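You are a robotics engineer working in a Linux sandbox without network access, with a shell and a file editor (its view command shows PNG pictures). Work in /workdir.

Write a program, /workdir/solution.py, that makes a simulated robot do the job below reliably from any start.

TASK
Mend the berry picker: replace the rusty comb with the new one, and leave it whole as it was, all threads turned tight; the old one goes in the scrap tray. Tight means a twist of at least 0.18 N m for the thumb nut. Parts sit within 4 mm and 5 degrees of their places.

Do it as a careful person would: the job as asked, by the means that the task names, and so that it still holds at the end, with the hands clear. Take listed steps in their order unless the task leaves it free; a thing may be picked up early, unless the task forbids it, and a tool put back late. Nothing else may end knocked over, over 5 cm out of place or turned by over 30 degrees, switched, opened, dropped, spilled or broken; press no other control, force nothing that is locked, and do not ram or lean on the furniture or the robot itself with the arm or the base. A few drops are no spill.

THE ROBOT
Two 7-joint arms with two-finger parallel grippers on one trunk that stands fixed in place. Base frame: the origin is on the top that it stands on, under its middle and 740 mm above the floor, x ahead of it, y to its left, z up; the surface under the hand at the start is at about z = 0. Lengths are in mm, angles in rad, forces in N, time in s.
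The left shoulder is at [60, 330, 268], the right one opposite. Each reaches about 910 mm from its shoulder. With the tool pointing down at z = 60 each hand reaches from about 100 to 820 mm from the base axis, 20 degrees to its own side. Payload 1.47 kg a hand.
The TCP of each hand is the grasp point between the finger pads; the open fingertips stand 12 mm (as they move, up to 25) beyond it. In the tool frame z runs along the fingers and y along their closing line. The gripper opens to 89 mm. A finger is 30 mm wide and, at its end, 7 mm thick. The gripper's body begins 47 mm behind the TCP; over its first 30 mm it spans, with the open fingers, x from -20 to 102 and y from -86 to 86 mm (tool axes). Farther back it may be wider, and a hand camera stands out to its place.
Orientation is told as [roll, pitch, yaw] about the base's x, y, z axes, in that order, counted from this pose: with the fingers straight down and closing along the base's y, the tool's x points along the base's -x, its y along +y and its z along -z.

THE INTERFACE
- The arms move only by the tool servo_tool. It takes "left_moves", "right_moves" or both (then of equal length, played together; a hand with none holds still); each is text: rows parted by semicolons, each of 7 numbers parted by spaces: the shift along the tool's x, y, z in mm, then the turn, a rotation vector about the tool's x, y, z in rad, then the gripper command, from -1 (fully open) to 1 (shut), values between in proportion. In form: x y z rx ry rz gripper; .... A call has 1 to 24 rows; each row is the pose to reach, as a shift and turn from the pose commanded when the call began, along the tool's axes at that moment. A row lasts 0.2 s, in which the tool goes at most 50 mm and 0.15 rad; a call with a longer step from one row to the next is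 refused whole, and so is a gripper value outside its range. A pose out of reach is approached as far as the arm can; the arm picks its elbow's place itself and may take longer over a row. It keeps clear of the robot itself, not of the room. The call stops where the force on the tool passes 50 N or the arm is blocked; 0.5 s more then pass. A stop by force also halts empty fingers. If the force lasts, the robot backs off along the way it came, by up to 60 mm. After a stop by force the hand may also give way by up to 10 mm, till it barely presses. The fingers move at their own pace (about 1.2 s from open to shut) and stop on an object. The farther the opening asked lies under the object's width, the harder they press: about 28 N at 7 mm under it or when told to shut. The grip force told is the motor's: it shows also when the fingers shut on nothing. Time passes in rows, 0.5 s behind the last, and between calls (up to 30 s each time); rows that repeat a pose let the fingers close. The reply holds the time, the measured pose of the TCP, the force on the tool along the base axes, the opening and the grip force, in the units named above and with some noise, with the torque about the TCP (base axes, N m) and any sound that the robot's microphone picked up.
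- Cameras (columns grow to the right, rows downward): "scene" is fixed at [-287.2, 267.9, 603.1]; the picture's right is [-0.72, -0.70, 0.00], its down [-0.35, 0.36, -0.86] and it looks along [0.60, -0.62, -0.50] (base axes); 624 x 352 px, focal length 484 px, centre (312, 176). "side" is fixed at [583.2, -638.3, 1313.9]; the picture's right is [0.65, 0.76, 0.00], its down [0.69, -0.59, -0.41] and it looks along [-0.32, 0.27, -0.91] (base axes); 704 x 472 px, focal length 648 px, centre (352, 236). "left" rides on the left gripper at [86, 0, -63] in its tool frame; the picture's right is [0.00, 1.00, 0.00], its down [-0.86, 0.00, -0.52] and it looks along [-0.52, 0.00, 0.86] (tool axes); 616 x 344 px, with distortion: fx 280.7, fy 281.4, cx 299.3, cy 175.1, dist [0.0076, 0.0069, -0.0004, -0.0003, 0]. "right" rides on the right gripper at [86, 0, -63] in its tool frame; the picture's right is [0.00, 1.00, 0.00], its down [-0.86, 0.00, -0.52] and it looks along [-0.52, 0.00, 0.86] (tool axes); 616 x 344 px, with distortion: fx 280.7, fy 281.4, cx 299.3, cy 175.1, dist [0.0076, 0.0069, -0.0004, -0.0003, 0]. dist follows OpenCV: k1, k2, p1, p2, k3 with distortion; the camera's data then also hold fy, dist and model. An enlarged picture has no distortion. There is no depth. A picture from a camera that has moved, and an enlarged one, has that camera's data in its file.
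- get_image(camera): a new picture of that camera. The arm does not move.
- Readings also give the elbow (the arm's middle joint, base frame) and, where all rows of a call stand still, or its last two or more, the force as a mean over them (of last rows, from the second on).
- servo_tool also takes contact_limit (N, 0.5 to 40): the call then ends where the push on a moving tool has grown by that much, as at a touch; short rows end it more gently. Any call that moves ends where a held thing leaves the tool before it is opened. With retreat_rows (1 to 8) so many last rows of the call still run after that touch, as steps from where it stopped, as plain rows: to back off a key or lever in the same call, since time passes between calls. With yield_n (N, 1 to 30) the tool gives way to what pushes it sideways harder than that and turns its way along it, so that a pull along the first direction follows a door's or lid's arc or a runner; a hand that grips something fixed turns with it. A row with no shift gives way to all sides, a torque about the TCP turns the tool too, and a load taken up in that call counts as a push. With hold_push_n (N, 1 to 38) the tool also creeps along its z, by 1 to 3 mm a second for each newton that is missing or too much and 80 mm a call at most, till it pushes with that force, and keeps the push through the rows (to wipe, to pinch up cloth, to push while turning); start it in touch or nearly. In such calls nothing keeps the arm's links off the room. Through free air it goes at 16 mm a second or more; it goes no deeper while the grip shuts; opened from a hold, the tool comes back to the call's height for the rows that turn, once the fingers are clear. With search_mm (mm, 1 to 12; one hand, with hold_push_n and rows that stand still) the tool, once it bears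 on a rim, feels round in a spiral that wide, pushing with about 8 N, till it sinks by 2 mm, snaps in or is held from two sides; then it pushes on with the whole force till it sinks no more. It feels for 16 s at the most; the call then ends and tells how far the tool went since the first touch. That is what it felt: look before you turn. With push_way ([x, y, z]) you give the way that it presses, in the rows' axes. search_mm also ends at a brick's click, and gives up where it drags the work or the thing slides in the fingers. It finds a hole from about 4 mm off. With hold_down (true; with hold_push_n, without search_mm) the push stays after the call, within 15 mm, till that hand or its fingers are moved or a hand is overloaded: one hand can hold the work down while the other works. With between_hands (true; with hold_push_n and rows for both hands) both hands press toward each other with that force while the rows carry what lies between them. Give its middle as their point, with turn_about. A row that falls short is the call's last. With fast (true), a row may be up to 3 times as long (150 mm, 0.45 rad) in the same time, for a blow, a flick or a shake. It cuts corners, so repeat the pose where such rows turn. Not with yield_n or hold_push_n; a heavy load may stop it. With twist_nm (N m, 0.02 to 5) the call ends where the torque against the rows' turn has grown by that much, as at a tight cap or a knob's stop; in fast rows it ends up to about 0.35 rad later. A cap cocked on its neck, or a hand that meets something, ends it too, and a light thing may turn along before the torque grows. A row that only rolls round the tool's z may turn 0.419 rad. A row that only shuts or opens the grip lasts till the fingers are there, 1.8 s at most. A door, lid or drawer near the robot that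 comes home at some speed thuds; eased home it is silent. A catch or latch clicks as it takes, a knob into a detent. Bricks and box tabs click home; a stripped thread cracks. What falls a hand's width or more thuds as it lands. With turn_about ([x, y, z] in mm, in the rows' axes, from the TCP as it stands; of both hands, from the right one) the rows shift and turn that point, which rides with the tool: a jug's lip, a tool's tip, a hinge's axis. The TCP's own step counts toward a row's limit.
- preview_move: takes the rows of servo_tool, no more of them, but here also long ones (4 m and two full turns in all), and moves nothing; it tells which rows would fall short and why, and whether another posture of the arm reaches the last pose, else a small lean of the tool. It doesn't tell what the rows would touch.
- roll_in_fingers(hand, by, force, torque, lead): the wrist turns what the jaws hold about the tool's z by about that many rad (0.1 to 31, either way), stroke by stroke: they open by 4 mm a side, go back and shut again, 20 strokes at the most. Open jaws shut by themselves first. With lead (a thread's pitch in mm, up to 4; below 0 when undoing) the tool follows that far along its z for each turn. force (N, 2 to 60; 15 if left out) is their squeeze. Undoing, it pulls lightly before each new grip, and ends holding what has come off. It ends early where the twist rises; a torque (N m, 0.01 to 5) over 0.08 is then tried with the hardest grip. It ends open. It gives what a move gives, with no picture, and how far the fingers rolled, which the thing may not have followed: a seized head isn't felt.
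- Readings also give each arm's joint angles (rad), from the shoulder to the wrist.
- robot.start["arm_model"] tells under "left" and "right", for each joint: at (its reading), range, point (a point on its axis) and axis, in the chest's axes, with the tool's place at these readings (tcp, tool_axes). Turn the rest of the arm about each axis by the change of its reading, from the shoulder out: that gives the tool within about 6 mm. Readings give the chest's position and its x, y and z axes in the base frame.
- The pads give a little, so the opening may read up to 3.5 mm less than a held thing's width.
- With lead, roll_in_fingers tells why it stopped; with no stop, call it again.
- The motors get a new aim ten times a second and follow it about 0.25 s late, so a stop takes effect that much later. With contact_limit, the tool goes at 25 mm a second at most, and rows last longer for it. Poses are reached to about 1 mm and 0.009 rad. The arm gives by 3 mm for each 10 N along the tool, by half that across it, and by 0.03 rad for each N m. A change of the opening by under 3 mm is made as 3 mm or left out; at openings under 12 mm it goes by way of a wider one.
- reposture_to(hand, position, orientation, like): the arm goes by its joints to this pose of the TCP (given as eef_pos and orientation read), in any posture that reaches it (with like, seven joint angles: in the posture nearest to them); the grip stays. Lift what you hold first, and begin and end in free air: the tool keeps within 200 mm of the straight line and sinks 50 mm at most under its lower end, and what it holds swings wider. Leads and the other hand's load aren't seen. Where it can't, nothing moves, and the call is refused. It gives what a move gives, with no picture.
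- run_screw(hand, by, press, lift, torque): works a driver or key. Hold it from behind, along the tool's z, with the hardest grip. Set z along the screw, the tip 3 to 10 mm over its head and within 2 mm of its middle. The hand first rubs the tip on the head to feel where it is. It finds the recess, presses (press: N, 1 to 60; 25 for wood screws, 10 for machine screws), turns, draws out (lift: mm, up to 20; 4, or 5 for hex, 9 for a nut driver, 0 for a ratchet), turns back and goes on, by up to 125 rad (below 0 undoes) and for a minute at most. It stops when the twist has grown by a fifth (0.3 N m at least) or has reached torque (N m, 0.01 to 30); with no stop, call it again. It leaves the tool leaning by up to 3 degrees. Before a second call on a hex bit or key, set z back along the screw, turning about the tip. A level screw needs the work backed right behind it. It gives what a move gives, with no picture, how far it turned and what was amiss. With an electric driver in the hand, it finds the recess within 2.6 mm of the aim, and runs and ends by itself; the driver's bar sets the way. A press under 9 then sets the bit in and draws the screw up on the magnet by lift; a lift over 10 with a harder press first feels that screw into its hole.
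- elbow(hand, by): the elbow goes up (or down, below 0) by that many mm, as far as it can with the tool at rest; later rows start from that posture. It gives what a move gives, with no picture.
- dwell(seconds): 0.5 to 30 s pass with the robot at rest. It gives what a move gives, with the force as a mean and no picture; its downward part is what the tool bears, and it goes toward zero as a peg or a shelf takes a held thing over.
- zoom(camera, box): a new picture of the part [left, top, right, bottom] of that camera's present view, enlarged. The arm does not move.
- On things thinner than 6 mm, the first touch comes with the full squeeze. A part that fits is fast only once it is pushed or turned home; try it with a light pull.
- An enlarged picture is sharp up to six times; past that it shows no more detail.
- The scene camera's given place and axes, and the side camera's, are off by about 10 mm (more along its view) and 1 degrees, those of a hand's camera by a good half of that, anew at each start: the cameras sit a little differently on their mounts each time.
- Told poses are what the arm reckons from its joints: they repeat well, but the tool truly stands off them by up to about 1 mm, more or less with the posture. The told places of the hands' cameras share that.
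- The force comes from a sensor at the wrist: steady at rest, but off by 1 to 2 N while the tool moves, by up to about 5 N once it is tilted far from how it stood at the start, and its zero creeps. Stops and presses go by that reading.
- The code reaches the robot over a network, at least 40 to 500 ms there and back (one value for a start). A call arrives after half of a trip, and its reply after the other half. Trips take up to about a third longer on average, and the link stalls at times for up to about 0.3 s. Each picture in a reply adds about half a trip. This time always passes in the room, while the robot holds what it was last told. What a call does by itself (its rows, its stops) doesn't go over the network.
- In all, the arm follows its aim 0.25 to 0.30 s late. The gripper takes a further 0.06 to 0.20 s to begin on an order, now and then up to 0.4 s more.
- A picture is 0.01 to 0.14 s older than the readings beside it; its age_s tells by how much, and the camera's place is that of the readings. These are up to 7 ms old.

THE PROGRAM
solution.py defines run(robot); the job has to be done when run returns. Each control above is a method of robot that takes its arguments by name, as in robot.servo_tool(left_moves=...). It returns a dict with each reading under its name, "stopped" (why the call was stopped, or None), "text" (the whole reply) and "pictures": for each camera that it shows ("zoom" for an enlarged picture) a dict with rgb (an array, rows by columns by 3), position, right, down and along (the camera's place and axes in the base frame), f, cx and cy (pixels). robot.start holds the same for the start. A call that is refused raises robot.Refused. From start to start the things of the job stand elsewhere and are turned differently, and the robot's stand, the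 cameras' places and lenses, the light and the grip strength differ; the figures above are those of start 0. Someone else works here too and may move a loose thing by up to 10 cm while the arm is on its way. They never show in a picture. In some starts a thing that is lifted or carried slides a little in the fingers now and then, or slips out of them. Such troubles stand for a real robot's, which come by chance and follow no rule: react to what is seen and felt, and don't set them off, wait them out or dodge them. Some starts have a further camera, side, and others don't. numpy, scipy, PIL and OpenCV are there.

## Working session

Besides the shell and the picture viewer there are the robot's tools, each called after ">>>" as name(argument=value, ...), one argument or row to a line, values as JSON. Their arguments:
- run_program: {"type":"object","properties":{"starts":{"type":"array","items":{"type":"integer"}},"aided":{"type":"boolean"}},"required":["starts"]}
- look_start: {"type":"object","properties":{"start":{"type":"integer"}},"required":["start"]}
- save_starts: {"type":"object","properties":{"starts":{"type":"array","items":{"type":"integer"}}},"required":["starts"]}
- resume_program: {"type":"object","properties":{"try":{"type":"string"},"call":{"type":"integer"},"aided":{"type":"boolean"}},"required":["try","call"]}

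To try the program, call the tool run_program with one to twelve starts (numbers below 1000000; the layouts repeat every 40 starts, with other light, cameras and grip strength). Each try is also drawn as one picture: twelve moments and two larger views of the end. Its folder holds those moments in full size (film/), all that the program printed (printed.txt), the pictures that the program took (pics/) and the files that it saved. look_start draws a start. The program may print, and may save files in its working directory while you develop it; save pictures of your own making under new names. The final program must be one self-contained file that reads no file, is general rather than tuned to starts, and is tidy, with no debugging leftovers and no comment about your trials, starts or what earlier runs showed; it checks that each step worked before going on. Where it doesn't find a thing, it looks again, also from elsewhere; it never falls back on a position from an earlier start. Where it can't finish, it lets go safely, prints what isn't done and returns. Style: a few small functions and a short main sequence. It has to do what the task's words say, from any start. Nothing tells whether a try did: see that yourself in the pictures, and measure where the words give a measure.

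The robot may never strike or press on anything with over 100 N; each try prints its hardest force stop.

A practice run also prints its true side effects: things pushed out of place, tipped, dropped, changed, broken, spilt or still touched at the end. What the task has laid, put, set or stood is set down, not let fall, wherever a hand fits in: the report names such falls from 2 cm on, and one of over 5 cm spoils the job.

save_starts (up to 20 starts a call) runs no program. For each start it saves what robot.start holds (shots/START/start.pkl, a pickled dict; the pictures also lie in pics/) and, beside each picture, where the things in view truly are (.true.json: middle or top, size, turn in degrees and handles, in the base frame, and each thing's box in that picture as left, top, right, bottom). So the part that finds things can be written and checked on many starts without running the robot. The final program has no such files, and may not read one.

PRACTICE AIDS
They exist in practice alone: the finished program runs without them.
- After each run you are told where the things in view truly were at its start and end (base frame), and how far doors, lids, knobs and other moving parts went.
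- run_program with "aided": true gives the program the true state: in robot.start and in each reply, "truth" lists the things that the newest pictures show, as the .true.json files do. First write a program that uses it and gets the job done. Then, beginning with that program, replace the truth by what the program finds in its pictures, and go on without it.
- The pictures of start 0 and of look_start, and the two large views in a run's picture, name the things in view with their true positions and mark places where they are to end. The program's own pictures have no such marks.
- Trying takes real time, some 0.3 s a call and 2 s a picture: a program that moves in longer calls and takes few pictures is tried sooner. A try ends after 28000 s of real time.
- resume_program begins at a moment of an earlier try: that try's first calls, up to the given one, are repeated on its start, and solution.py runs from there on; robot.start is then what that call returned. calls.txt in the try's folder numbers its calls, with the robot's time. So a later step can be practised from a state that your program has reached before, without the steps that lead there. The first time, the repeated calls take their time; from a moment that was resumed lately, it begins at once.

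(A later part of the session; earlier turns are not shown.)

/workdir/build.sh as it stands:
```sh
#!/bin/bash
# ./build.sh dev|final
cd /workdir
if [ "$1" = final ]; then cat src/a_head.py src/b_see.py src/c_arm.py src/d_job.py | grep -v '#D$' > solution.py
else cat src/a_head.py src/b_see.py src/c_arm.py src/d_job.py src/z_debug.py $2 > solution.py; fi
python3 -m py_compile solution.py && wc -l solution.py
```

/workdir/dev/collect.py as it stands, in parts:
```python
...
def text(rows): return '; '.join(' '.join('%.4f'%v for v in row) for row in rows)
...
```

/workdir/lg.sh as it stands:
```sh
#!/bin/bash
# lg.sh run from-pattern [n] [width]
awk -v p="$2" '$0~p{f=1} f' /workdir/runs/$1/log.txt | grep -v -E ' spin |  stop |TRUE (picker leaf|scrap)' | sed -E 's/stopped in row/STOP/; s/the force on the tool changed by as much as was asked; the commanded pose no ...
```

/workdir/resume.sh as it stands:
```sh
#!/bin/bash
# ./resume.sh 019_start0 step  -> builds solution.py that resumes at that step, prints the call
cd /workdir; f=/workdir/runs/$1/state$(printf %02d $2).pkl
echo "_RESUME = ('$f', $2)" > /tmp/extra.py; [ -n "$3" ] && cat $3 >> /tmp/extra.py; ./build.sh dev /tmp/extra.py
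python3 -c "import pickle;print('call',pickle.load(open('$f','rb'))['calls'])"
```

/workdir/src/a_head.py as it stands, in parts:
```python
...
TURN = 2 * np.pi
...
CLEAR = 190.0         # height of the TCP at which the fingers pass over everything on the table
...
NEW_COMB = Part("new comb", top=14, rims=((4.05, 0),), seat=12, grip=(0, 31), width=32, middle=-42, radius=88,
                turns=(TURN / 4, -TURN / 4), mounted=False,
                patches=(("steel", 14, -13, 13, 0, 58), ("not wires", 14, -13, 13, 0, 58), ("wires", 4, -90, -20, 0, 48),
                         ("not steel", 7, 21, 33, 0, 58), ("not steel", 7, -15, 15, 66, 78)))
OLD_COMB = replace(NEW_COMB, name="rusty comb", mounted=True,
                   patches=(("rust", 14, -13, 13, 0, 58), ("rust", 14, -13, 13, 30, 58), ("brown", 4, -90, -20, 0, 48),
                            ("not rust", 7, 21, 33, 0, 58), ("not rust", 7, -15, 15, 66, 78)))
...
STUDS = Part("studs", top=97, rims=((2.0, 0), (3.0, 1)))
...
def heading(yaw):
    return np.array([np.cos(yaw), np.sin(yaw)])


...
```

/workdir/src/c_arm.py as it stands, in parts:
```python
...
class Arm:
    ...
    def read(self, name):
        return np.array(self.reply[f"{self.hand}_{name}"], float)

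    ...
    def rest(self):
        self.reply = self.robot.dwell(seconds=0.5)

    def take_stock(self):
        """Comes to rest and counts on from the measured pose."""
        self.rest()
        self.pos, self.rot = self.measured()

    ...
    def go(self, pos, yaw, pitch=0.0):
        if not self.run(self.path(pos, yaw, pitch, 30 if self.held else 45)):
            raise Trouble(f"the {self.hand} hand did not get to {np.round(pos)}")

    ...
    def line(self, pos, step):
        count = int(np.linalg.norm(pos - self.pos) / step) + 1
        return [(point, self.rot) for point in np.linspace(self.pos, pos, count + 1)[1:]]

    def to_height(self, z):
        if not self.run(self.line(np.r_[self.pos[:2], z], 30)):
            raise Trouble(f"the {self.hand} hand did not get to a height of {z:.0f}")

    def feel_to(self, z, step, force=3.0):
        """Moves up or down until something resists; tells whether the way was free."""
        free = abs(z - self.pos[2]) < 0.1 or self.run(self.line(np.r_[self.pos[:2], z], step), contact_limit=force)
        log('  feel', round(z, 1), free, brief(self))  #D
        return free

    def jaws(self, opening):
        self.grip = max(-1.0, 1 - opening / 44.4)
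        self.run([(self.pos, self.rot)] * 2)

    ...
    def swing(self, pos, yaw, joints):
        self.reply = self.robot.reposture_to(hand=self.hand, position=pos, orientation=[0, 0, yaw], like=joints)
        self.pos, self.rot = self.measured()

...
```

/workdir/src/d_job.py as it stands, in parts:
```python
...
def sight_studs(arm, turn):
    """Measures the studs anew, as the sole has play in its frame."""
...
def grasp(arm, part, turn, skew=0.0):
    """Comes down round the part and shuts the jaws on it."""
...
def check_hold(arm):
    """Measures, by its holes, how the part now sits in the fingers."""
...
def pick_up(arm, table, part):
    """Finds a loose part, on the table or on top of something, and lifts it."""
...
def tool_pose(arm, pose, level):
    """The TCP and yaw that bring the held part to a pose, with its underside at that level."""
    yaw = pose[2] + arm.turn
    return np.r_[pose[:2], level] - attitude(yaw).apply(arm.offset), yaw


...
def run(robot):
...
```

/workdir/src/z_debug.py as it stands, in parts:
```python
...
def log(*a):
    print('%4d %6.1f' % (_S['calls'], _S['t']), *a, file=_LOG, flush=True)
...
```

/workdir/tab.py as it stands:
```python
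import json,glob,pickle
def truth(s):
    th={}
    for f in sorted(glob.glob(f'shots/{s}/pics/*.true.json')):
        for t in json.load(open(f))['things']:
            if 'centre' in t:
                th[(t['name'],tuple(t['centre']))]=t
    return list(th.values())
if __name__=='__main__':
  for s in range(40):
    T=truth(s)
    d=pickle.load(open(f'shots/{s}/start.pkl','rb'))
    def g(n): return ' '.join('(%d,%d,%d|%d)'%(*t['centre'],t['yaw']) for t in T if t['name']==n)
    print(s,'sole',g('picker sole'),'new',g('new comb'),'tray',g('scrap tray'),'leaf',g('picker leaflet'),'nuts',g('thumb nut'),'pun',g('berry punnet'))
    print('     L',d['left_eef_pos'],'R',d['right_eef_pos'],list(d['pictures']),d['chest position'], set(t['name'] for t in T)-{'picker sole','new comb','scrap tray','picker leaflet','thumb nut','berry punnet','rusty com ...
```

>>> resume_program(
  try="022_start49",
  call=226,
  aided=true,
)

```text
start 49: the program ran to its end; ended at 746 s after 130 calls; force stops 0; side effects: bp comb is still touched; picture: runs/024_start49/film.png
truly, at the start (base frame, mm): new comb middle [121.0, 57.0, 7.0], turned -1.0 degrees; picker hood middle [265.0, 250.0, 51.0], turned -90.0 degrees; picker handle middle [267.0, 250.0, 106.0], turned -90.0 degrees; thumb nut middle [220.0, 296.0, 92.0], turned -90.0 degrees; thumb nut middle [220.0, 204.0, 92.0], turned -90.0 degrees; rusty comb middle [178.0, 250.0, 19.0], turned -90.0 degrees; scrap tray top [274.0, -160.0, 4.0], turned -68.0 degrees; picker leaflet middle [594.0, 75.0, 133.0], turned -86.0 degrees; picker sole middle [265.0, 250.0, 49.0], turned -90.0 degrees; scrap tray middle [274.0, -160.0, 11.0], turned -68.0 degrees
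truly, at the end (base frame, mm): new comb middle [132.0, 165.0, 103.0], turned -122.0 degrees; picker hood middle [286.0, 62.0, 39.0], turned -105.0 degrees; picker handle middle [443.0, -276.0, 32.0], turned -157.0 degrees; thumb nut middle [388.0, -384.0, 9.0], turned -97.0 degrees; thumb nut middle [338.0, -342.0, 9.0], turned -139.0 degrees; rusty comb middle [179.0, 250.0, 16.0], turned -90.0 degrees; scrap tray top [274.0, -160.0, 4.0], turned -68.0 degrees; picker sole middle [266.0, 250.0, 49.0], turned -90.0 degrees; scrap tray middle [274.0, -160.0, 11.0], turned -68.0 degrees; picker leaflet middle [594.0, 75.0, 133.0], turned -86.0 degrees
Traceback (most recent call last):
  File "solution.py", line 978, in run
    _run(_Spy(robot))
    ~~~~^^^^^^^^^^^^^
  File "solution.py", line 905, in run
    scrap(arm, other, table)
    ~~~~~^^^^^^^^^^^^^^^^^^^
  File "solution.py", line 1008, in scrap
    raise SystemError('done')
SystemError: done
```

```bash
cd /workdir; grep -E 'EXP' runs/024_start49/log.txt | sed -E 's/ +/ /g' | cut -d' ' -f4- | cut -c1-140 | head -150
```

```text
EXP in at 108 -90 90 True 90.80000000000001 [-1. 0.5 -1.4] None
EXP down 90 True 4.0 [-1.3 0.5 -1. ] [-0.1 -0.2 0.01]
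EXP in at 4 90 True 90.80000000000001 [-0.9 0.4 -1.1] None
EXP up 90 True 108.0 [-0.7 0.3 -1. ] [-0.09 -0.11 0. ]
EXP in at 108 -90 80 True 80.80000000000001 [-1.1 0.9 -0.9] None
EXP down 80 True 4.0 [-1.1 0.5 -1. ] [-0.1 -0.17 0. ]
EXP in at 4 80 True 80.80000000000001 [-0.9 0.6 -1.1] None
EXP up 80 True 108.0 [-1.2 0.6 -1.2] [-0.12 -0.2 0.01]
EXP in at 108 -90 75 True 75.80000000000001 [-1.4 0.3 -0.9] None
EXP down 75 True 4.0 [-1.3 0.5 -1.2] [-0.12 -0.19 0. ]
EXP in at 4 75 True 75.80000000000001 [-1. 0.6 -1.3] None
EXP up 75 True 108.0 [-1. 1.1 -1.4] [-0.18 -0.16 0.01]
EXP in at 108 -90 70 True 70.80000000000001 [-1.1 0.5 -1.2] None
EXP down 70 True 4.0 [-1.3 0.5 -0.8] [-0.1 -0.21 0.01]
EXP in at 4 70 True 70.80000000000001 [-1.3 0.1 -1.3] None
EXP up 70 True 108.0 [-1.7 0.5 -1.3] [-0.11 -0.25 0.01]
EXP in at 108 -90 66 True 66.80000000000001 [-1.2 0.4 -1.2] None
EXP down 66 True 4.0 [-1.4 0.4 -1.1] [-0.1 -0.22 0. ]
EXP in at 4 66 True 66.80000000000001 [-1.1 0.4 -1.1] None
EXP up 66 True 108.0 [-1.2 0.8 -1.2] [-0.16 -0.19 0. ]
EXP in at 108 -90 62 True 62.80000000000001 [-1.1 0.4 -1.3] None
EXP down 62 False 83.1 [-2.6 -1.1 -0.9] [-0.11 -0.15 0.15]
EXP in at 4 62 False 64.4 [-1.1 0.2 -1.2] None
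EXP up 62 True 108.0 [-1.6 0.7 -1.2] [-0.15 -0.25 0. ]
EXP in at 108 -60 90 True 90.80000000000001 [-1.2 0.2 -1.2] None
EXP down 90 False 26.9 [-1.4 0.2 -0.5] [-0.05 -0.21 0. ]
EXP the right hand did not get to [167. 145. 34.]
EXP the right hand did not get to [167. 145. 138.]
EXP in at 108 -60 75 True 75.80000000000001 [-1. 0. -1.2] None
EXP down 75 False 13.4 [-1.1 0.3 -1. ] [-0.06 -0.18 0. ]
EXP the right hand did not get to [167. 145. 34.]
EXP the right hand did not get to [167. 145. 138.]
EXP in at 108 -60 66 True 66.80000000000001 [-1.1 0.3 -1.2] None
EXP down 66 False 74.2 [-1.4 0. -1. ] [-0.03 -0.24 0.01]
EXP the right hand did not get to [167. 145. 34.]
EXP the right hand did not get to [167. 145. 138.]
```

```bash
cd /workdir && cat > /tmp/x1.py <<'EOF'
def scrap(arm, other, table):
    pick_up(arm, table, NEW_COMB)
    B = np.array([60, 330.])
    for deg in (-80, -68, -55, 12, 25, 45):
        th = np.radians(deg)
        def at(r, z): return tool_pose(arm, np.r_[B + (r + 113) * heading(th), th + 0.487], z)
        low = 34 if deg < 0 else 14
        try:
          arm.go(*at(110, 112)); check_hold(arm)
          for r in (84, 78, 73, 69, 65):
            arm.go(*at(r + 6, 112)); 
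            free = arm.run(arm.line(at(r, 112)[0], 2), contact_limit=1.5)
            if not free:
                log('EXP in', deg, r, np.linalg.norm(arm.pos[:2] - B).round(1) - 113, arm.read('force'), arm.reply['stopped']); continue
            F0, T0 = arm.read('force'), arm.read('ft_torque')
            free = arm.feel_to(at(r, low)[0][2], 3, 2.5)
            log('EXP down', deg, r, free, round(arm.pos[2] - arm.offset[2], 1), (arm.read('force') - F0).round(1), (arm.read('ft_torque') - T0).round(2))
            if not free and deg > 0:
                arm.to_height(arm.pos[2] + 2)
                arm.go(*at(100, arm.pos[2] - arm.offset[2])); arm.go(*at(100, 12))
                free = arm.run(arm.line(at(r, 12)[0], 2), contact_limit=1.5)
                if free:
                    free = arm.feel_to(at(r, 108)[0][2], 3, 2.5)
                    log('EXP    up', deg, r, free, round(arm.pos[2] - arm.offset[2], 1), (arm.read('force') - F0).round(1), (arm.read('ft_torque') - T0).round(2))
                else: log('EXP    in low', np.linalg.norm(arm.pos[:2] - B).round(1) - 113)
                arm.go(*at(100, arm.pos[2] - arm.offset[2] - 2))
            arm.to_height(112 + arm.offset[2])
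        except Trouble as t:
            log('EXP', deg, t); arm.to_height(112 + arm.offset[2])
    raise SystemError('done')
EOF
./resume.sh 022_start49 5 /tmp/x1.py
```

```text
1012 solution.py
call 226
```

>>> resume_program(
  try="022_start49",
  call=226,
  aided=true,
)

```text
start 49: the program ran to its end; ended at 684 s after 132 calls; force stops 0; side effects: bp comb is still touched; picture: runs/025_start49/film.png
truly, at the start (base frame, mm): new comb middle [121.0, 57.0, 7.0], turned -1.0 degrees; picker hood middle [265.0, 250.0, 51.0], turned -90.0 degrees; picker handle middle [267.0, 250.0, 106.0], turned -90.0 degrees; thumb nut middle [220.0, 296.0, 92.0], turned -90.0 degrees; thumb nut middle [220.0, 204.0, 92.0], turned -90.0 degrees; rusty comb middle [178.0, 250.0, 19.0], turned -90.0 degrees; scrap tray top [274.0, -160.0, 4.0], turned -68.0 degrees; picker leaflet middle [594.0, 75.0, 133.0], turned -86.0 degrees; picker sole middle [265.0, 250.0, 49.0], turned -90.0 degrees; scrap tray middle [274.0, -160.0, 11.0], turned -68.0 degrees
truly, at the end (base frame, mm): new comb middle [227.0, 334.0, 118.0], turned -57.0 degrees; picker hood middle [286.0, 62.0, 39.0], turned -105.0 degrees; picker handle middle [443.0, -276.0, 32.0], turned -157.0 degrees; thumb nut middle [388.0, -384.0, 9.0], turned -97.0 degrees; thumb nut middle [338.0, -342.0, 9.0], turned -139.0 degrees; rusty comb middle [178.0, 249.0, 17.0], turned -90.0 degrees; scrap tray top [274.0, -160.0, 4.0], turned -68.0 degrees; picker sole middle [265.0, 250.0, 49.0], turned -89.0 degrees; berry punnet middle [620.0, 550.0, 35.0], turned -90.0 degrees; picker leaflet middle [594.0, 75.0, 133.0], turned -86.0 degrees
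Traceback (most recent call last):
  File "solution.py", line 978, in run
    _run(_Spy(robot))
    ~~~~^^^^^^^^^^^^^
  File "solution.py", line 905, in run
    scrap(arm, other, table)
    ~~~~~^^^^^^^^^^^^^^^^^^^
  File "solution.py", line 1012, in scrap
    raise SystemError('done')
SystemError: done
```

```bash
cd /workdir; grep -E 'EXP' runs/025_start49/log.txt | sed -E 's/ +/ /g' | cut -d' ' -f4- | cut -c1-140 | head -150
```

```text
EXP down -80 84 True 34.0 [-0.4 0.1 0.3] [-0.02 -0.04 -0.01]
EXP down -80 78 True 34.0 [-0.6 0.5 0.4] [-0.08 -0.11 0. ]
EXP down -80 73 True 34.0 [ 0.4 0.5 -0.4] [-0.07 0.06 -0.01]
EXP down -80 69 True 34.0 [-0.5 0. 0.5] [ 0.02 -0.08 0. ]
EXP down -80 65 False 82.2 [ 0.8 -3. -0.6] [-0.08 0.03 -0.01]
EXP down -68 84 True 34.0 [0.3 0.2 0.2] [-0.02 0.05 0.02]
EXP down -68 78 True 34.0 [-0.1 -0.2 0.2] [ 0.04 -0.02 0.01]
EXP down -68 73 True 34.0 [ 0.6 -0.1 0.4] [0. 0.09 0. ]
EXP down -68 69 False 82.6 [-0.9 -2.5 0.7] [-0.01 0.04 0.17]
EXP down -68 65 False 83.9 [-0.4 0.1 0.3] [-0.01 -0.05 0.01]
EXP down -55 84 True 34.0 [ 0.2 -0.2 0.2] [0.02 0.02 0. ]
EXP down -55 78 True 34.0 [0. 0.4 0. ] [-0.05 0.01 0. ]
EXP down -55 73 False 83.0 [-0.3 -0.7 0.7] [0.08 0.03 0.03]
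EXP down -55 69 False 81.9 [-0.4 -3.3 1.4] [-0.02 0.15 0.27]
EXP down -55 65 False 84.0 [-0.2 -2.1 0.2] [0.03 0.11 0.16]
EXP 12 the right hand did not get to [278. 376. 142.]
EXP 25 the right hand did not get to [262. 424. 142.]
EXP 45 the right hand did not get to [218. 487. 142.]
```

```bash
cd /workdir && cat > /tmp/x1.py <<'EOF'
def scrap(arm, other, table):
    part = OLD_COMB
    for rot in (0.45, -0.3):
        p = np.array([60, 330]) + Rotation.from_euler('z', rot).apply([255, 507, 0])[:2]
        other.swing([*p, 420], -1.07 + rot, [1.55 - rot, -0.35, -2.6, 1.3, 0, 1.5, 1.0])
        log('EXP', other.read('joint angles'))
        part.pose, part.level = STUDS.pose, part.seat
        arm.jaws(60)
        sight_studs(arm, -TURN/4); part.pose = STUDS.pose
        grasp(arm, part, -TURN/4)
        arm.take_stock()
        base, yaw = arm.pos.copy(), arm.yaw
        arm.go(base+[0,0,10], yaw); arm.rest(); F0, T0 = arm.read('force'), arm.read('ft_torque')
        for k in range(12):
            arm.run([(arm.pos+[0,0,2.5], arm.rot)]*3)
            F, T = arm.read('force')-F0, arm.read('ft_torque')-T0
            log('EXP', (arm.read('eef_pos')-base).round(1), F.round(1), T.round(2), arm.read('width'))
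            if F[2] < -3: break
        arm.feel_to(base[2]+1, 4, 6)
        arm.held=None; arm.jaws(45); arm.to_height(CLEAR)
    raise SystemError('done')
EOF
./resume.sh 022_start49 5 /tmp/x1.py
```

```text
1003 solution.py
call 226
```

>>> resume_program(
  try="022_start49",
  call=226,
  aided=true,
)

```text
start 49: the program ran to its end; ended at 562 s after 56 calls; force stops 0; side effects: none; picture: runs/026_start49/film.png
truly, at the start (base frame, mm): new comb middle [121.0, 57.0, 7.0], turned -1.0 degrees; picker hood middle [265.0, 250.0, 51.0], turned -90.0 degrees; picker handle middle [267.0, 250.0, 106.0], turned -90.0 degrees; thumb nut middle [220.0, 296.0, 92.0], turned -90.0 degrees; thumb nut middle [220.0, 204.0, 92.0], turned -90.0 degrees; rusty comb middle [178.0, 250.0, 19.0], turned -90.0 degrees; scrap tray top [274.0, -160.0, 4.0], turned -68.0 degrees; picker leaflet middle [594.0, 75.0, 133.0], turned -86.0 degrees; picker sole middle [265.0, 250.0, 49.0], turned -90.0 degrees; scrap tray middle [274.0, -160.0, 11.0], turned -68.0 degrees
truly, at the end (base frame, mm): new comb middle [121.0, 57.0, 7.0], turned -1.0 degrees; picker hood middle [286.0, 62.0, 39.0], turned -105.0 degrees; picker handle middle [443.0, -276.0, 32.0], turned -157.0 degrees; thumb nut middle [388.0, -384.0, 9.0], turned -97.0 degrees; thumb nut middle [338.0, -342.0, 9.0], turned -139.0 degrees; rusty comb middle [180.0, 249.0, 16.0], turned -90.0 degrees; scrap tray top [274.0, -160.0, 4.0], turned -68.0 degrees; picker sole middle [266.0, 250.0, 49.0], turned -90.0 degrees; picker leaflet middle [594.0, 75.0, 133.0], turned -86.0 degrees
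Traceback (most recent call last):
  File "solution.py", line 978, in run
    _run(_Spy(robot))
    ~~~~^^^^^^^^^^^^^
  File "solution.py", line 905, in run
    scrap(arm, other, table)
    ~~~~~^^^^^^^^^^^^^^^^^^^
  File "solution.py", line 1003, in scrap
    raise SystemError('done')
SystemError: done
```

```bash
cd /workdir; grep -E 'EXP' runs/026_start49/log.txt | sed -E 's/ +/ /g' | cut -d' ' -f4- | cut -c1-140 | head -50; python3 - <<'EOF'
from tab import truth
import numpy as np
for s in range(40):
    T={t['name']:t for t in truth(s)}
    so=T.get('picker sole') or T.get('picker hood'); L=T['picker leaflet']
    a=np.radians(L['yaw']); u=np.array([np.cos(a),np.sin(a)]); n=np.array([-u[1],u[0]]); c=np.array(L['centre'][:2])
    f=c-n*L['size'][1]/2; e1,e2=f-u*210,f+u*210
    print(s,'B' if so['centre'][1]>0 else 'A','leaf front',e1.round(),e2.round(),'new',T['new comb']['centre'][:2],T['new comb']['yaw'],'tray',T['scrap tray']['centre'][:2], 'pun', T.get('berry punnet',{}).get('centre'))
EOF
```

```text
EXP [ 1.241 -0.532 -2.482 0.829 -0.328 1.862 1.112]
EXP [ 0.3 -0.4 12.7] [-0.1 0. -0.1] [-0.01 -0.04 0. ] 32.0
EXP [ 0.2 -0.3 15.4] [-0.3 -0.2 0.3] [ 0.03 -0.07 -0.01] 32.0
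EXP [ 0.5 -0.1 17.7] [-0.3 0.1 0.3] [-0.01 -0.06 0. ] 32.0
EXP [ 0.5 -0.8 19.1] [-0.5 -0.8 -2.1] [-0.13 -0.27 -0.06] 32.0
EXP [-0.2 -0.8 20.7] [ 0.7 -0.5 -4.9] [-0.19 -0.55 -0.05] 32.0
EXP [ 2.004 -0.527 -2.503 0.834 -0.319 1.857 1.107]
EXP [-0.3 -0.5 12.1] [ 0.4 -0.3 0.1] [0.04 0.07 0. ] 32.3
EXP [-0.2 -0.6 14.3] [0. 0.1 0.2] [ 0. 0.01 -0.02] 32.3
EXP [ 0. -0.6 16.8] [ 0.2 0.2 -0.2] [-0.03 0.04 0. ] 32.3
EXP [-0.1 -0.6 19.3] [0. 0.2 0.1] [-0.01 0. -0.01] 32.3
EXP [-0.2 -1. 22.2] [-0.1 0.2 0.1] [-0.03 -0.01 0. ] 32.3
EXP [-0.2 -0.9 23.7] [-0.9 0.6 -2.5] [-0.12 -0.31 -0.03] 32.3
EXP [-0.5 -0.4 24.9] [-1.4 0.2 -5.8] [-0.24 -0.47 0.06] 32.3
0 A leaf front [430.   4.] [ 459. -415.] new [307.0, -287.0] -89.0 tray [222.0, -539.0] pun [570.0, -700.0, 35.0]
1 B leaf front [487. 385.] [472. -35.] new [181.0, 65.0] -9.0 tray [188.0, -144.0] pun [620.0, 550.0, 35.0]
2 A leaf front [463.  41.] [ 441. -379.] new [314.0, -296.0] 117.0 tray [263.0, -524.0] pun NoneTraceback (most recent call last):
  File "<stdin>", line 8, in <module>
KeyError: 'scrap tray'
```

```bash
cd /workdir && python3 - <<'EOF'
from tab import truth
import numpy as np
for s in range(40):
    T={t['name']:t for t in truth(s)}
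    so=T.get('picker sole') or T.get('picker hood'); L=T['picker leaflet']
    a=np.radians(L['yaw']); u=np.array([np.cos(a),np.sin(a)]); n=np.array([-u[1],u[0]]); c=np.array(L['centre'][:2])
    f=c-n*L['size'][1]/2; e1,e2=f-u*210,f+u*210
    g=lambda n:[int(v) for v in T[n]['centre'][:2]]+[int(T[n]['yaw'])] if n in T else None
    print(s,'B' if so['centre'][1]>0 else 'A','leaf',e1.round().astype(int),e2.round().astype(int),'new',g('new comb'),'tray',g('scrap tray'))
EOF
for s in 43 45 74; do echo == $s; grep -n -i 'leaf' runs/022_start$s/printed.txt | head -3; done; grep -v ' spin ' runs/022_start43/log.txt | grep -v TRUE | head -30 | cut -c1-200
```

```text
0 A leaf [430   4] [ 459 -415] new [307, -287, -89] tray [222, -539, -76]
1 B leaf [487 385] [472 -35] new [181, 65, -9] tray [188, -144, -87]
2 A leaf [463  41] [ 441 -379] new [314, -296, 117] tray [263, -524, -71]
3 B leaf [486 340] [399 -70] new [214, 70, 89] tray None
4 B leaf [416 335] [416 -85] new [228, 88, -99] tray [188, -129, -75]
5 B leaf [476 387] [410 -28] new [240, 55, -159] tray [373, -173, -79]
6 B leaf [523 394] [501 -26] new [389, 100, -81] tray [212, -120, -105]
7 B leaf [470 361] [463 -59] new [226, 70, 140] tray [316, -179, -57]
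8 A leaf [ 320 -117] [ 379 -533] new [218, -264, 166] tray [95, -514, -123]
9 B leaf [483 278] [ 512 -141] new [121, 57, -1] tray [274, -160, -68]
10 B leaf [425 260] [ 491 -155] new [179, 95, -2] tray [269, -143, -90]
11 B leaf [484 312] [ 484 -108] new [176, 64, 39] tray [286, -159, -89]
12 B leaf [503 378] [430 -36] new [172, 83, 106] tray None
13 B leaf [495 335] [429 -80] new [307, 81, -33] tray [228, -137, -98]
14 A leaf [451  21] [ 429 -399] new [257, -315, 107] tray [236, -523, -71]
15 A leaf [427 -60] [ 449 -480] new [294, -286, -100] tray [299, -480, -112]
16 A leaf [340 -54] [ 477 -451] new [198, -284, -71] tray [148, -520, -85]
17 A leaf [427 -24] [ 405 -444] new [195, -277, -20] tray [152, -534, -59]
18 A leaf [448 -99] [ 448 -519] new [256, -269, 119] tray [218, -512, -67]
19 A leaf [432 -83] [ 461 -502] new [237, -278, 33] tray [176, -534, -122]
20 B leaf [506 317] [ 477 -102] new [182, 90, -160] tray [275, -145, -117]
21 B leaf [453 379] [460 -41] new [130, 91, 73] tray [354, -180, -93]
22 B leaf [513 308] [376 -89] new [135, 76, 95] tray [197, -170, -86]
23 B leaf [451 266] [ 458 -154] new [174, 69, -49] tray [272, -157, -84]
24 A leaf [346 -66] [ 397 -483] new [248, -267, -67] tray [222, -529, -89]
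25 A leaf [398  10] [ 376 -410] new [232, -297, 153] tray [223, -502, -65]
26 A leaf [457  29] [ 428 -390] new [269, -283, -128] tray [208, -527, -106]
27 A leaf [413 -94] [ 333 -507] new [238, -298, -160] tray [219, -503, -95]
28 A leaf [ 416 -126] [ 460 -544] new [307, -339, -41] tray [215, -538, -99]
29 B leaf [424 323] [504 -90] new [208, 28, -35] tray [275, -179, -101]
30 A leaf [454 -47] [ 454 -467] new [351, -266, -5] tray [269, -493, -56]
31 A leaf [451  24] [ 407 -394] new [240, -304, -153] tray [272, -532, -114]
32 A leaf [392   2] [ 428 -417] new [242, -327, -55] tray [236, -530, -103]
33 A leaf [377 -45] [ 450 -459] new [272, -316, 143] tray [172, -517, -103]
34 A leaf [369 -95] [ 463 -504] new [217, -300, 51] tray [158, -496, -77]
35 B leaf [460 332] [387 -82] new [181, 65, 99] tray [262, -174, -101]
36 A leaf [383 -88] [ 376 -508] new [257, -291, -45] tray [221, -535, -83]
37 A leaf [361 -56] [ 397 -475] new [245, -262, -18] tray [254, -515, -89]
38 A leaf [ 390 -119] [ 405 -539] new [223, -266, 178] tray [260, -490, -63]
39 A leaf [417 -92] [ 373 -510] new [228, -286, -70] tray [246, -505, -82]
== 43
== 45
== 74
   0    0.0 == 0 survey
   9   19.5   lookout picker [(0.93, [219.0, 243.0, 0.0], 0.0)]
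  33   51.2   holes picker 0.56 [[0.6, 0.25], [0.56, 0.28]] [[4.38, 0.75], [3.0, 3.75]] 95.01
  33   51.2   holes picker 0.45 [[0.5, 0.24], [0.48, 0.26]] [[3.75, 0.5], [2.25, 5.25]] 96.76
  33   51.2   holes picker 0.41 [[0.45, 0.35], [0.42, 0.25]] [[9.25, 4.62], [7.88, 8.25]] 95.63
  33   51.2   holes picker 0.44 [[0.53, 0.27], [0.39, 0.32]] [[9.75, 6.62], [8.5, 9.5]] 94.88
  33   51.2   holes picker 0.48 [[0.56, 0.25], [0.42, 0.26]] [[1.88, 10.5], [0.62, 13.12]] 94.63
  33   51.2   holes picker 0.35 [[0.42, 0.22], [0.38, 0.24]] [[3.12, 10.75], [1.88, 15.75]] 97.01
  33   51.2   fix 6 [-3.59 -2.24  6.83] [ -5.4 -10.   14.9] worst [0.78 1.46 1.58] [222.19 204.34 101.17 222.55 296.5  100.89]
  33   51.2   holes picker 0.66 [[0.68, 0.16], [0.64, 0.15]] [[0.25, 0.12], [0.12, 0.0]] 92.04
  33   51.2   holes picker 0.66 [[0.68, 0.16], [0.65, 0.13]] [[0.0, 0.0], [-0.25, 0.0]] 92.17
  33   51.2   holes picker 0.54 [[0.61, 0.16], [0.49, 0.2]] [[-0.5, 0.0], [-0.38, 0.25]] 92.42
  33   51.2   holes picker 0.53 [[0.63, 0.13], [0.45, 0.3]] [[0.12, -0.12], [0.25, 0.0]] 92.29
  33   51.2   holes picker 0.54 [[0.62, 0.2], [0.48, 0.22]] [[0.0, 0.12], [0.12, -0.38]] 91.67
  33   51.2   holes picker 0.52 [[0.55, 0.17], [0.48, 0.12]] [[-1.62, 0.38], [-1.38, 0.25]] 92.04
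  33   51.2   fix 6 [-3.71 -1.61  6.77] [-2.6 -9.9 16. ] worst [0.52 1.08 1.23] [222.08 204.41 101.21 222.61 296.58 100.85]
  46   74.8   survey [171.          72.           3.14159265] [ 180.         -189.            3.01069296]
  46   74.8   spot hood [ 387. -180.] -0.87 7.0
  46   74.8   spot handle [ 327. -360.] -1.42 7.0
  46   74.8   spot thumb nut [ 429. -429.] -1.57 6.0
  46   74.8   spot thumb nut [ 432. -300.] -1.22 3.0
  46   74.8 == 1 thumb nut off
  49   96.6   feel 222 True [221.1, 204.9, 223.8] [0.002, -0.002, -1.574] F[0.2, 0.3, -0.3] T[-0.04, 0.02, 0.0] w35.6 g0.0 
  51   98.1   holes thumb nut 0.61 [[0.61, 0.34]] [[-0.62, -0.25]] 0.0
  53  104.5   feel 162 True [221.3, 204.9, 163.6] [0.002, -0.001, -1.572] F[0.1, 0.1, -0.3] T[0.0, 0.01, 0.0] w35.6 g0.0 
  55  105.9   holes thumb nut 0.64 [[0.64, 0.3]] [[-0.62, 0.25]] 0.0
  55  105.9   rise thumb nut 84 -1.0
  59  112.6   exact [-0.03  0.4   1.7 ] [0.    0.    0.003]
  60  116.1   feel 112.0 True [220.6, 204.7, 111.7] [0.0, 0.0, -2.202] F[-0.2, 0.4, -0.1] T[-0.07, -0.04, 0.0] w35.6 g0.0 
  61  117.9   grasp thumb nut [220.7, 204.7, 112.1] [0.0, 0.0, -2.202] F[0.4, -0.1, 0.2] T[-0.02, -0.01, 0.0] w28.8 g28.0 
```

View /workdir/runs/022_start43/film.png

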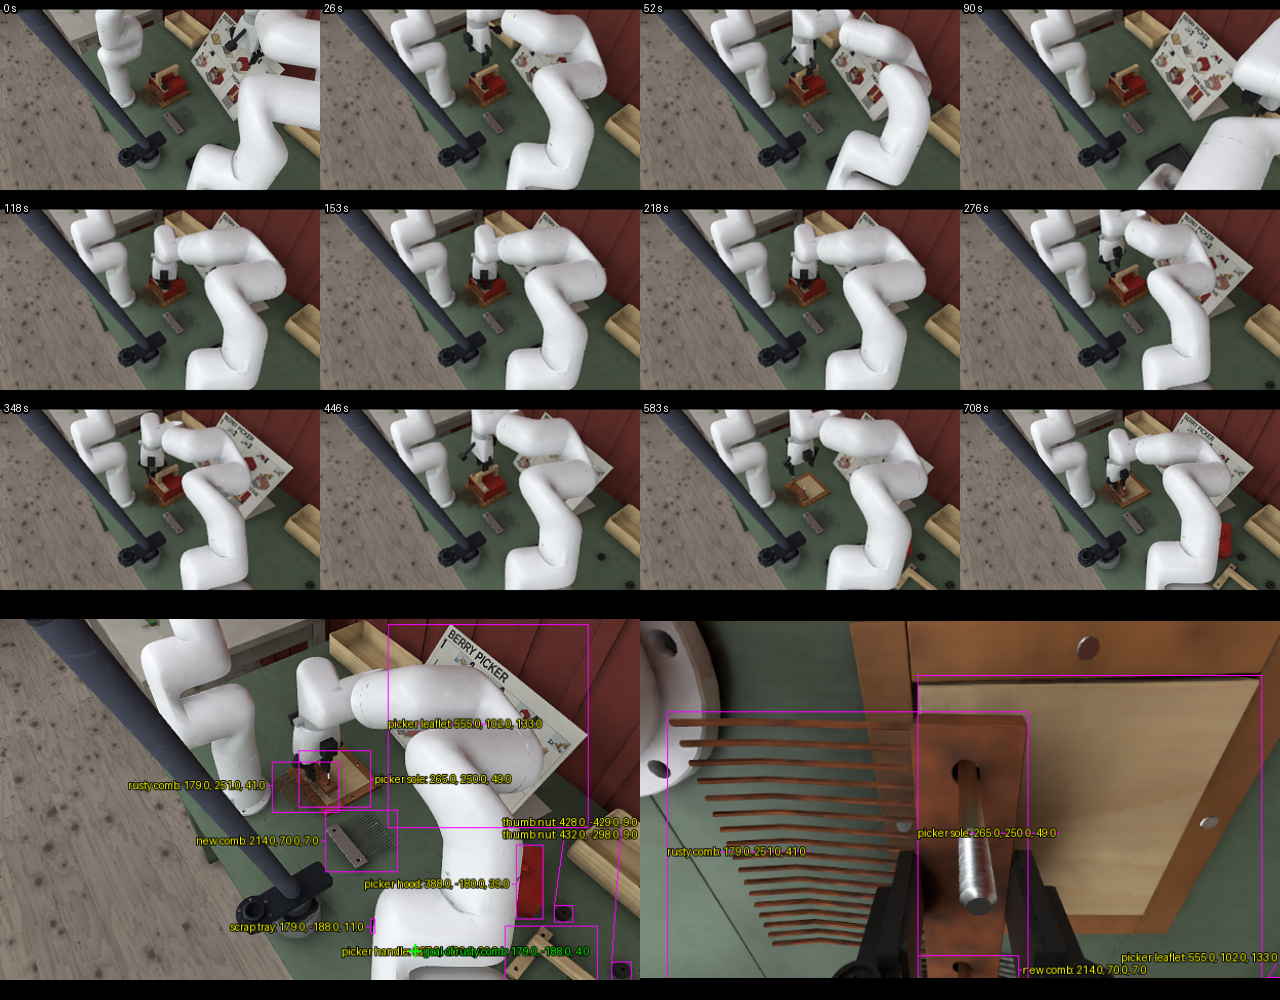

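```bash
cd /workdir && python3 - <<'EOF'
from PIL import Image, ImageDraw
import glob
rows=[]
for s,box in ((43,(380,0,640,260)),(45,None),(74,None)):
    fs=sorted(glob.glob(f'runs/022_start{s}/film/*.png'))
    W=Image.new('RGB',(6*260,2*163))
    for i,f in enumerate(fs):
        im=Image.open(f).resize((260,163)); ImageDraw.Draw(im).text((2,2),f.split('/')[-1],fill='yellow'); W.paste(im,(260*(i%6),163*(i//6)))
    rows.append(W)
W=Image.new('RGB',(1560,978))
for i,r in enumerate(rows): W.paste(r,(0,326*i))
W.save('/tmp/a.png')
EOF
for s in 43 45 74; do grep -E '==| spot ' runs/022_start$s/log.txt | cut -c1-70 | tr '\n' '|' | sed -E 's/ +/ /g'; echo; done
```

```text
 0 0.0 == 0 survey| 46 74.8 spot hood [ 387. -180.] -0.87 7.0| 46 74.8 spot handle [ 327. -360.] -1.42 7.0| 46 74.8 spot thumb nut [ 429. -429.] -1.57 6.0| 46 74.8 spot thumb nut [ 432. -300.] -1.22 3.0| 46 74.8 == 1 thumb nut off| 92 259.9 == 2 thumb nut off| 142 434.9 == 3 handle off| 180 496.9 == 4 hood off| 212 552.2 == 5 scrap| 296 707.7 == end|
 0 0.0 == 0 survey| 46 54.3 spot hood [ 339. -369.] -1.44 6.0| 46 54.3 spot handle [ 183. -102.] -0.23 -1.0| 46 54.3 spot thumb nut [ 438. -447.] -1.61 3.0| 46 54.3 spot thumb nut [ 450. -339.] -1.33 -9.0| 46 54.3 == 1 thumb nut off| 96 222.4 == 2 thumb nut off| 144 379.6 == 3 handle off| 179 422.9 == 4 hood off| 212 467.8 == 5 scrap| 512 928.6 == end|
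 0 0.0 == 0 survey| 46 53.3 spot hood [192. 93.] 0.26 8.0| 46 53.3 spot handle [396. 9.] 0.56 6.0| 46 53.3 spot thumb nut [321. 108.] 0.61 7.0| 46 53.3 spot thumb nut [297. 168.] 0.72 6.0| 46 53.3 == 1 thumb nut off| 95 218.6 == 2 thumb nut off| 162 383.5 == 3 handle off| 190 418.5 == 4 hood off| 222 455.8 == 5 scrap| 302 581.1 == 6 new comb on| 381 663.3 spot new comb [396. 240.] 1.06 6.0| 491 821.4 == 7 hood on| 544 876.9 == 8 handle on| 593 929.4 == 9 thumb nut on| 678 1140.2 == 10 thumb nut on| 759 1358.0 == 11 test| 821 1437.9 == end|
```

View /tmp/a.png

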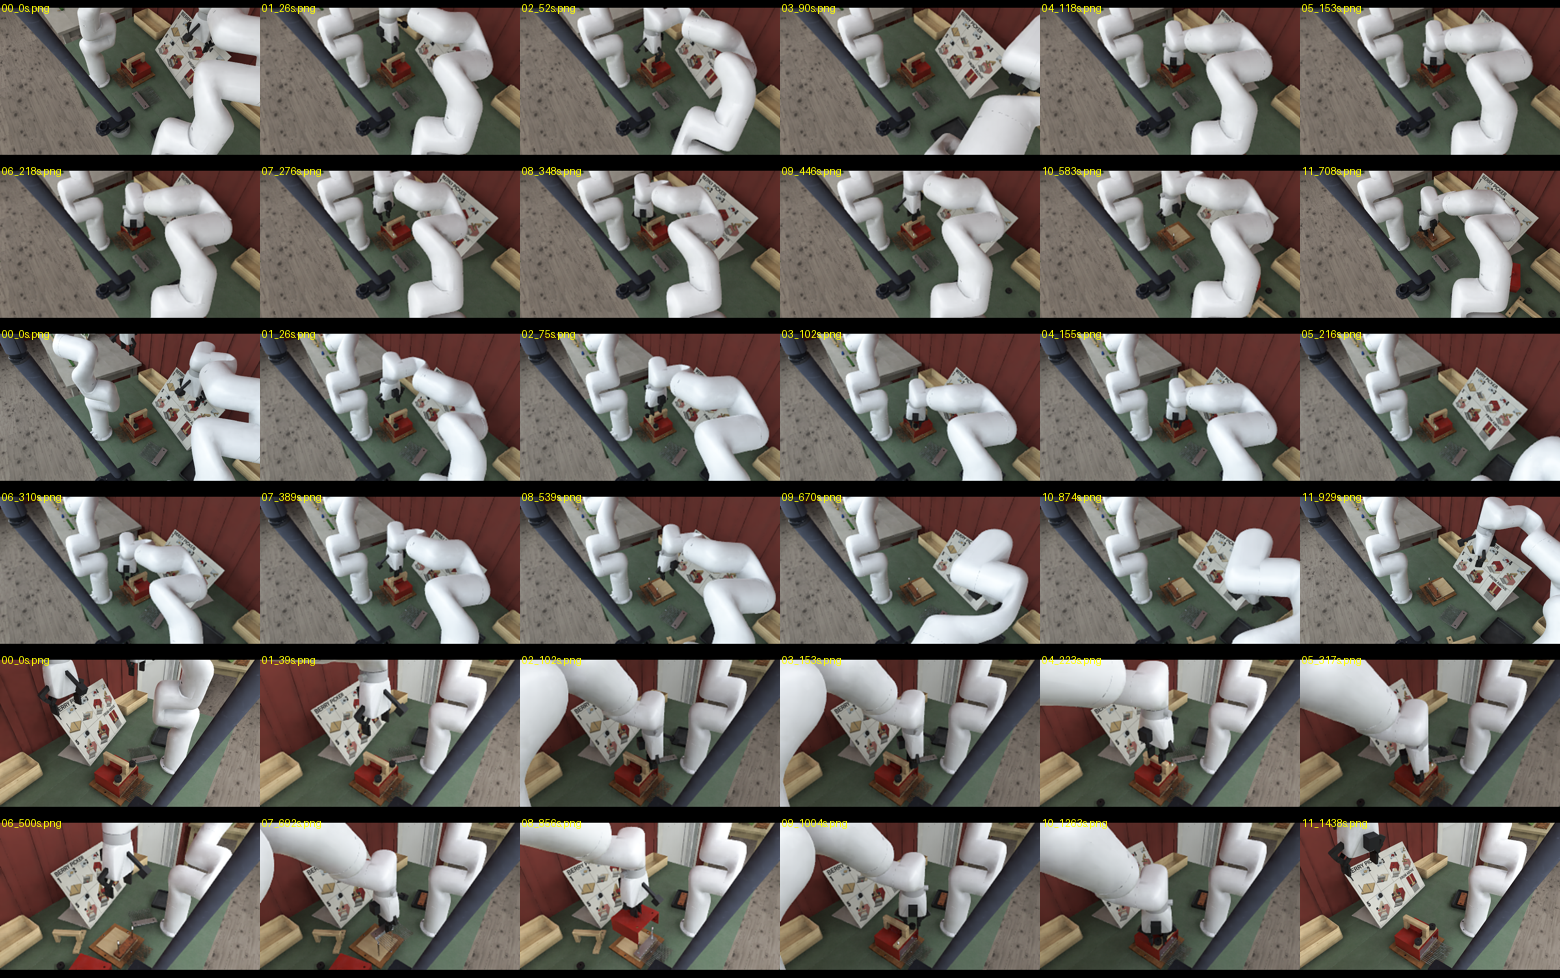

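```bash
cd /workdir && ./lg.sh 022_start74 '== 6' 75 175 | grep -v exact
```

```text
 302 581.1 == 6 new comb on
 319 590.0 holes studs 0.48 [[0.51 0.33] [0.45 0.18]] [[2.38 -1.5] [2.12 -1.12]] 92.38
 321 590.0 way new comb 1.57 0
 323 596.5 feel 190.0 True [183.9 -276.2 190.4] [-0.005 -0.002 -2.222] F[-0.4 0.7 0.1] T[-0.11 -0.04 -0.02] w52.4 g0.1 
 326 597.5 holes new comb 0.80 [[0.83 0.29] [0.77 0.27]] [[5.0 0.75] [2.62 2.62]] 92.01
 328 603.5 feel 81.0 True [186.9 -274.3 80.8] [-0.004 -0.001 -2.257] F[-0.1 0.2 -0.1] T[-0.02 0.0 -0.01] w52.4 g0.1 
 331 604.5 holes new comb 0.75 [[0.81 0.22] [0.7 0.17]] [[-0.12 0.5] [-0.12 0.5]] 92.0
 331 604.5 rise new comb 0.0 -0.25
 340 615.2 feel 31.0 True [186.6 -272.9 30.6] [0.004 -0.005 -2.257] F[-0.3 0.5 0.1] T[-0.06 -0.04 -0.01] w47.6 g0.1 
 341 616.8 grasp new comb [186.6 -272.8 30.4] [0.004 -0.005 -2.257] F[-0.4 0.4 0.2] T[-0.07 -0.06 -0.03] w32.0 g28.2 
 342 618.4 TRUE new comb (217.0 -300.0 114.0) 51.0 15
 343 619.4 TRUE new comb (217.0 -300.0 113.0) 51.0 15
 346 620.5 holes new comb 0.35 [[0.58 0.51] [0.29 0.27]] [[-5.88 -7.38] [6.0 -10.12]] 87.29
 346 620.5 in hand new comb [[-12.15 0.1 4.8] [-11.48 11.63 4.84]] [186.4 -273.1 138.7] [0.004 -0.004 -2.257] F[-0.4 0.3 -1.5] T[-0.02 -0.02 -0.02] w32.0 g28.6 
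 347 621.5 TRUE new comb (217.0 -300.0 118.0) 51.0 15
 348 623.5 TRUE new comb (253.0 -124.0 119.0) 59.0 16
 349 628.2 TRUE new comb (177.0 -95.0 118.0) -97.0 15
 350 629.3 TRUE new comb (136.0 -108.0 119.0) -97.0 15
 350 629.3 TRUE picker sole (213.0 -100.0 51.0) -89.0 2
 354 631.4 holes new comb 0.35 [[0.47 0.39] [0.24 0.22]] None None
 355 632.4 TRUE new comb (135.0 -109.0 117.0) -97.0 16
 355 632.4 TRUE picker sole (212.0 -101.0 52.0) -90.0 3
 356 633.2 TRUE new comb (135.0 -107.0 111.0) -97.0 15
 356 633.2 TRUE picker sole (212.0 -100.0 53.0) -90.0 4
 357 634.3 TRUE new comb (135.0 -108.0 111.0) -97.0 15
 357 634.3 TRUE picker sole (212.0 -100.0 53.0) -90.0 3
 358 635.1 TRUE picker sole (212.0 -100.0 52.0) -90.0 3
 359 636.1 TRUE new comb (135.0 -108.0 110.0) -97.0 15
 360 638.5 TRUE new comb (136.0 -108.0 102.0) -97.0 15
 360 638.5 feel 127.3 True [177.3 -114.3 127.1] [0.0 -0.002 1.445] F[1.7 -0.1 -0.8] T[-0.05 -0.07 -0.1] w32.0 g28.1 
 361 639.8 TRUE new comb (136.0 -108.0 97.0) -97.0 15
 362 640.8 feel 57.8 False [177.6 -114.0 122.6] [0.0 -0.002 1.445] F[1.8 1.7 0.0] T[-0.08 -0.09 -0.13] w32.0 g27.7 
 363 642.0 TRUE new comb (136.0 -107.0 109.0) -97.0 15
 363 642.0 feel 134.8 True [177.6 -113.7 134.8] [0.0 0.0 1.447] F[1.2 -0.5 -1.6] T[-0.08 -0.13 -0.1] w32.0 g27.5 
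 364 643.0 TRUE new comb (134.0 -108.0 118.0) -97.0 15
 364 643.0 TRUE picker sole (214.0 -99.0 49.0) -90.0 0
 365 644.0 TRUE new comb (135.0 -108.0 118.0) -97.0 15
 368 645.1 holes new comb 0.35 [[0.44 0.39] [0.23 0.23]] None None
 369 649.9 TRUE new comb (216.0 -293.0 118.0) 45.0 16
 373 652.0 holes new comb 0.37 [[0.53 0.49] [0.26 0.23]] [[-0.38 0.0] [8.5 -8.75]] 94.33
 373 652.0 in hand new comb [[1.02 -0.25 -2.25] [3.28 11.63 -2.21]] [187.6 -263.1 143.9] [0.002 0.005 -2.353] F[0.0 0.3 -1.4] T[-0.02 0.04 -0.02] w32.0 g28.3 
 374 657.6 TRUE new comb (216.0 -293.0 25.0) 45.0 16
 375 658.7 TRUE new comb (215.0 -292.0 23.0) 45.0 15
 376 659.8 TRUE new comb (216.0 -292.0 23.0) 45.0 15
 376 659.8 feel 43.6 False [187.7 -262.8 48.7] [0.002 0.005 -2.353] F[0.1 0.4 -1.4] T[-0.03 0.04 -0.01] w32.0 g28.0 
 377 661.2 TRUE new comb (216.0 -292.0 116.0) 45.0 16
 381 663.3 holes new comb 0.41 [[0.58 0.47] [0.3 0.26]] [[0.0 0.25] [-1.0 -1.25]] 93.8
 381 663.3 in hand new comb [[1.17 -0.17 -1.74] [1.16 -0.28 -1.74]] [187.6 -262.6 141.8] [0.002 0.005 -2.353] F[0.2 0.4 -1.8] T[-0.03 0.06 -0.02] w32.0 g28.0 
 381 663.3 spot new comb [396. 240.] 1.06 6.0
 382 669.1 TRUE new comb (414.0 208.0 115.0) -37.0 15
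 383 670.1 TRUE new comb (400.0 249.0 114.0) -44.0 15
 384 671.1 TRUE new comb (400.0 249.0 115.0) -44.0 15
 387 672.2 holes new comb 0.35 [[0.56 0.55] [0.21 0.19]] None None
 388 678.0 TRUE new comb (400.0 250.0 23.0) -44.0 15
 389 679.0 feel 41.8 False [430.1 279.1 48.5] [0.001 0.0 2.374] F[0.4 0.3 -0.7] T[0.04 0.03 -0.03] w32.0 g28.1 
 394 682.5 holes new comb 0.35 [[0.56 0.54] [0.21 0.2]] None None
 394 682.5 TROUBLE there is no room for the new comb [429.7 279.3 139.9] [0.001 0.002 2.374] F[0.0 0.3 -1.5] T[-0.01 -0.02 -0.02] w32.0 g27.9 
 395 686.7 TRUE new comb (177.0 -89.0 114.0) -106.0 15
 396 687.5 TRUE new comb (177.0 -90.0 114.0) -105.0 15
 397 688.5 TRUE new comb (141.0 -100.0 117.0) -105.0 13
 399 690.6 TRUE new comb (141.0 -101.0 117.0) -105.0 13
 401 690.6 holes new comb 0.35 [[0.46 0.39] [0.29 0.27]] None None
 402 691.6 TRUE new comb (141.0 -102.0 116.0) -104.0 12
 403 692.4 TRUE new comb (141.0 -103.0 111.0) -104.0 8
 404 693.4 TRUE new comb (141.0 -102.0 111.0) -104.0 7
 405 694.2 TRUE new comb (140.0 -101.0 110.0) -104.0 6
 406 695.3 TRUE new comb (141.0 -100.0 109.0) -104.0 6
```

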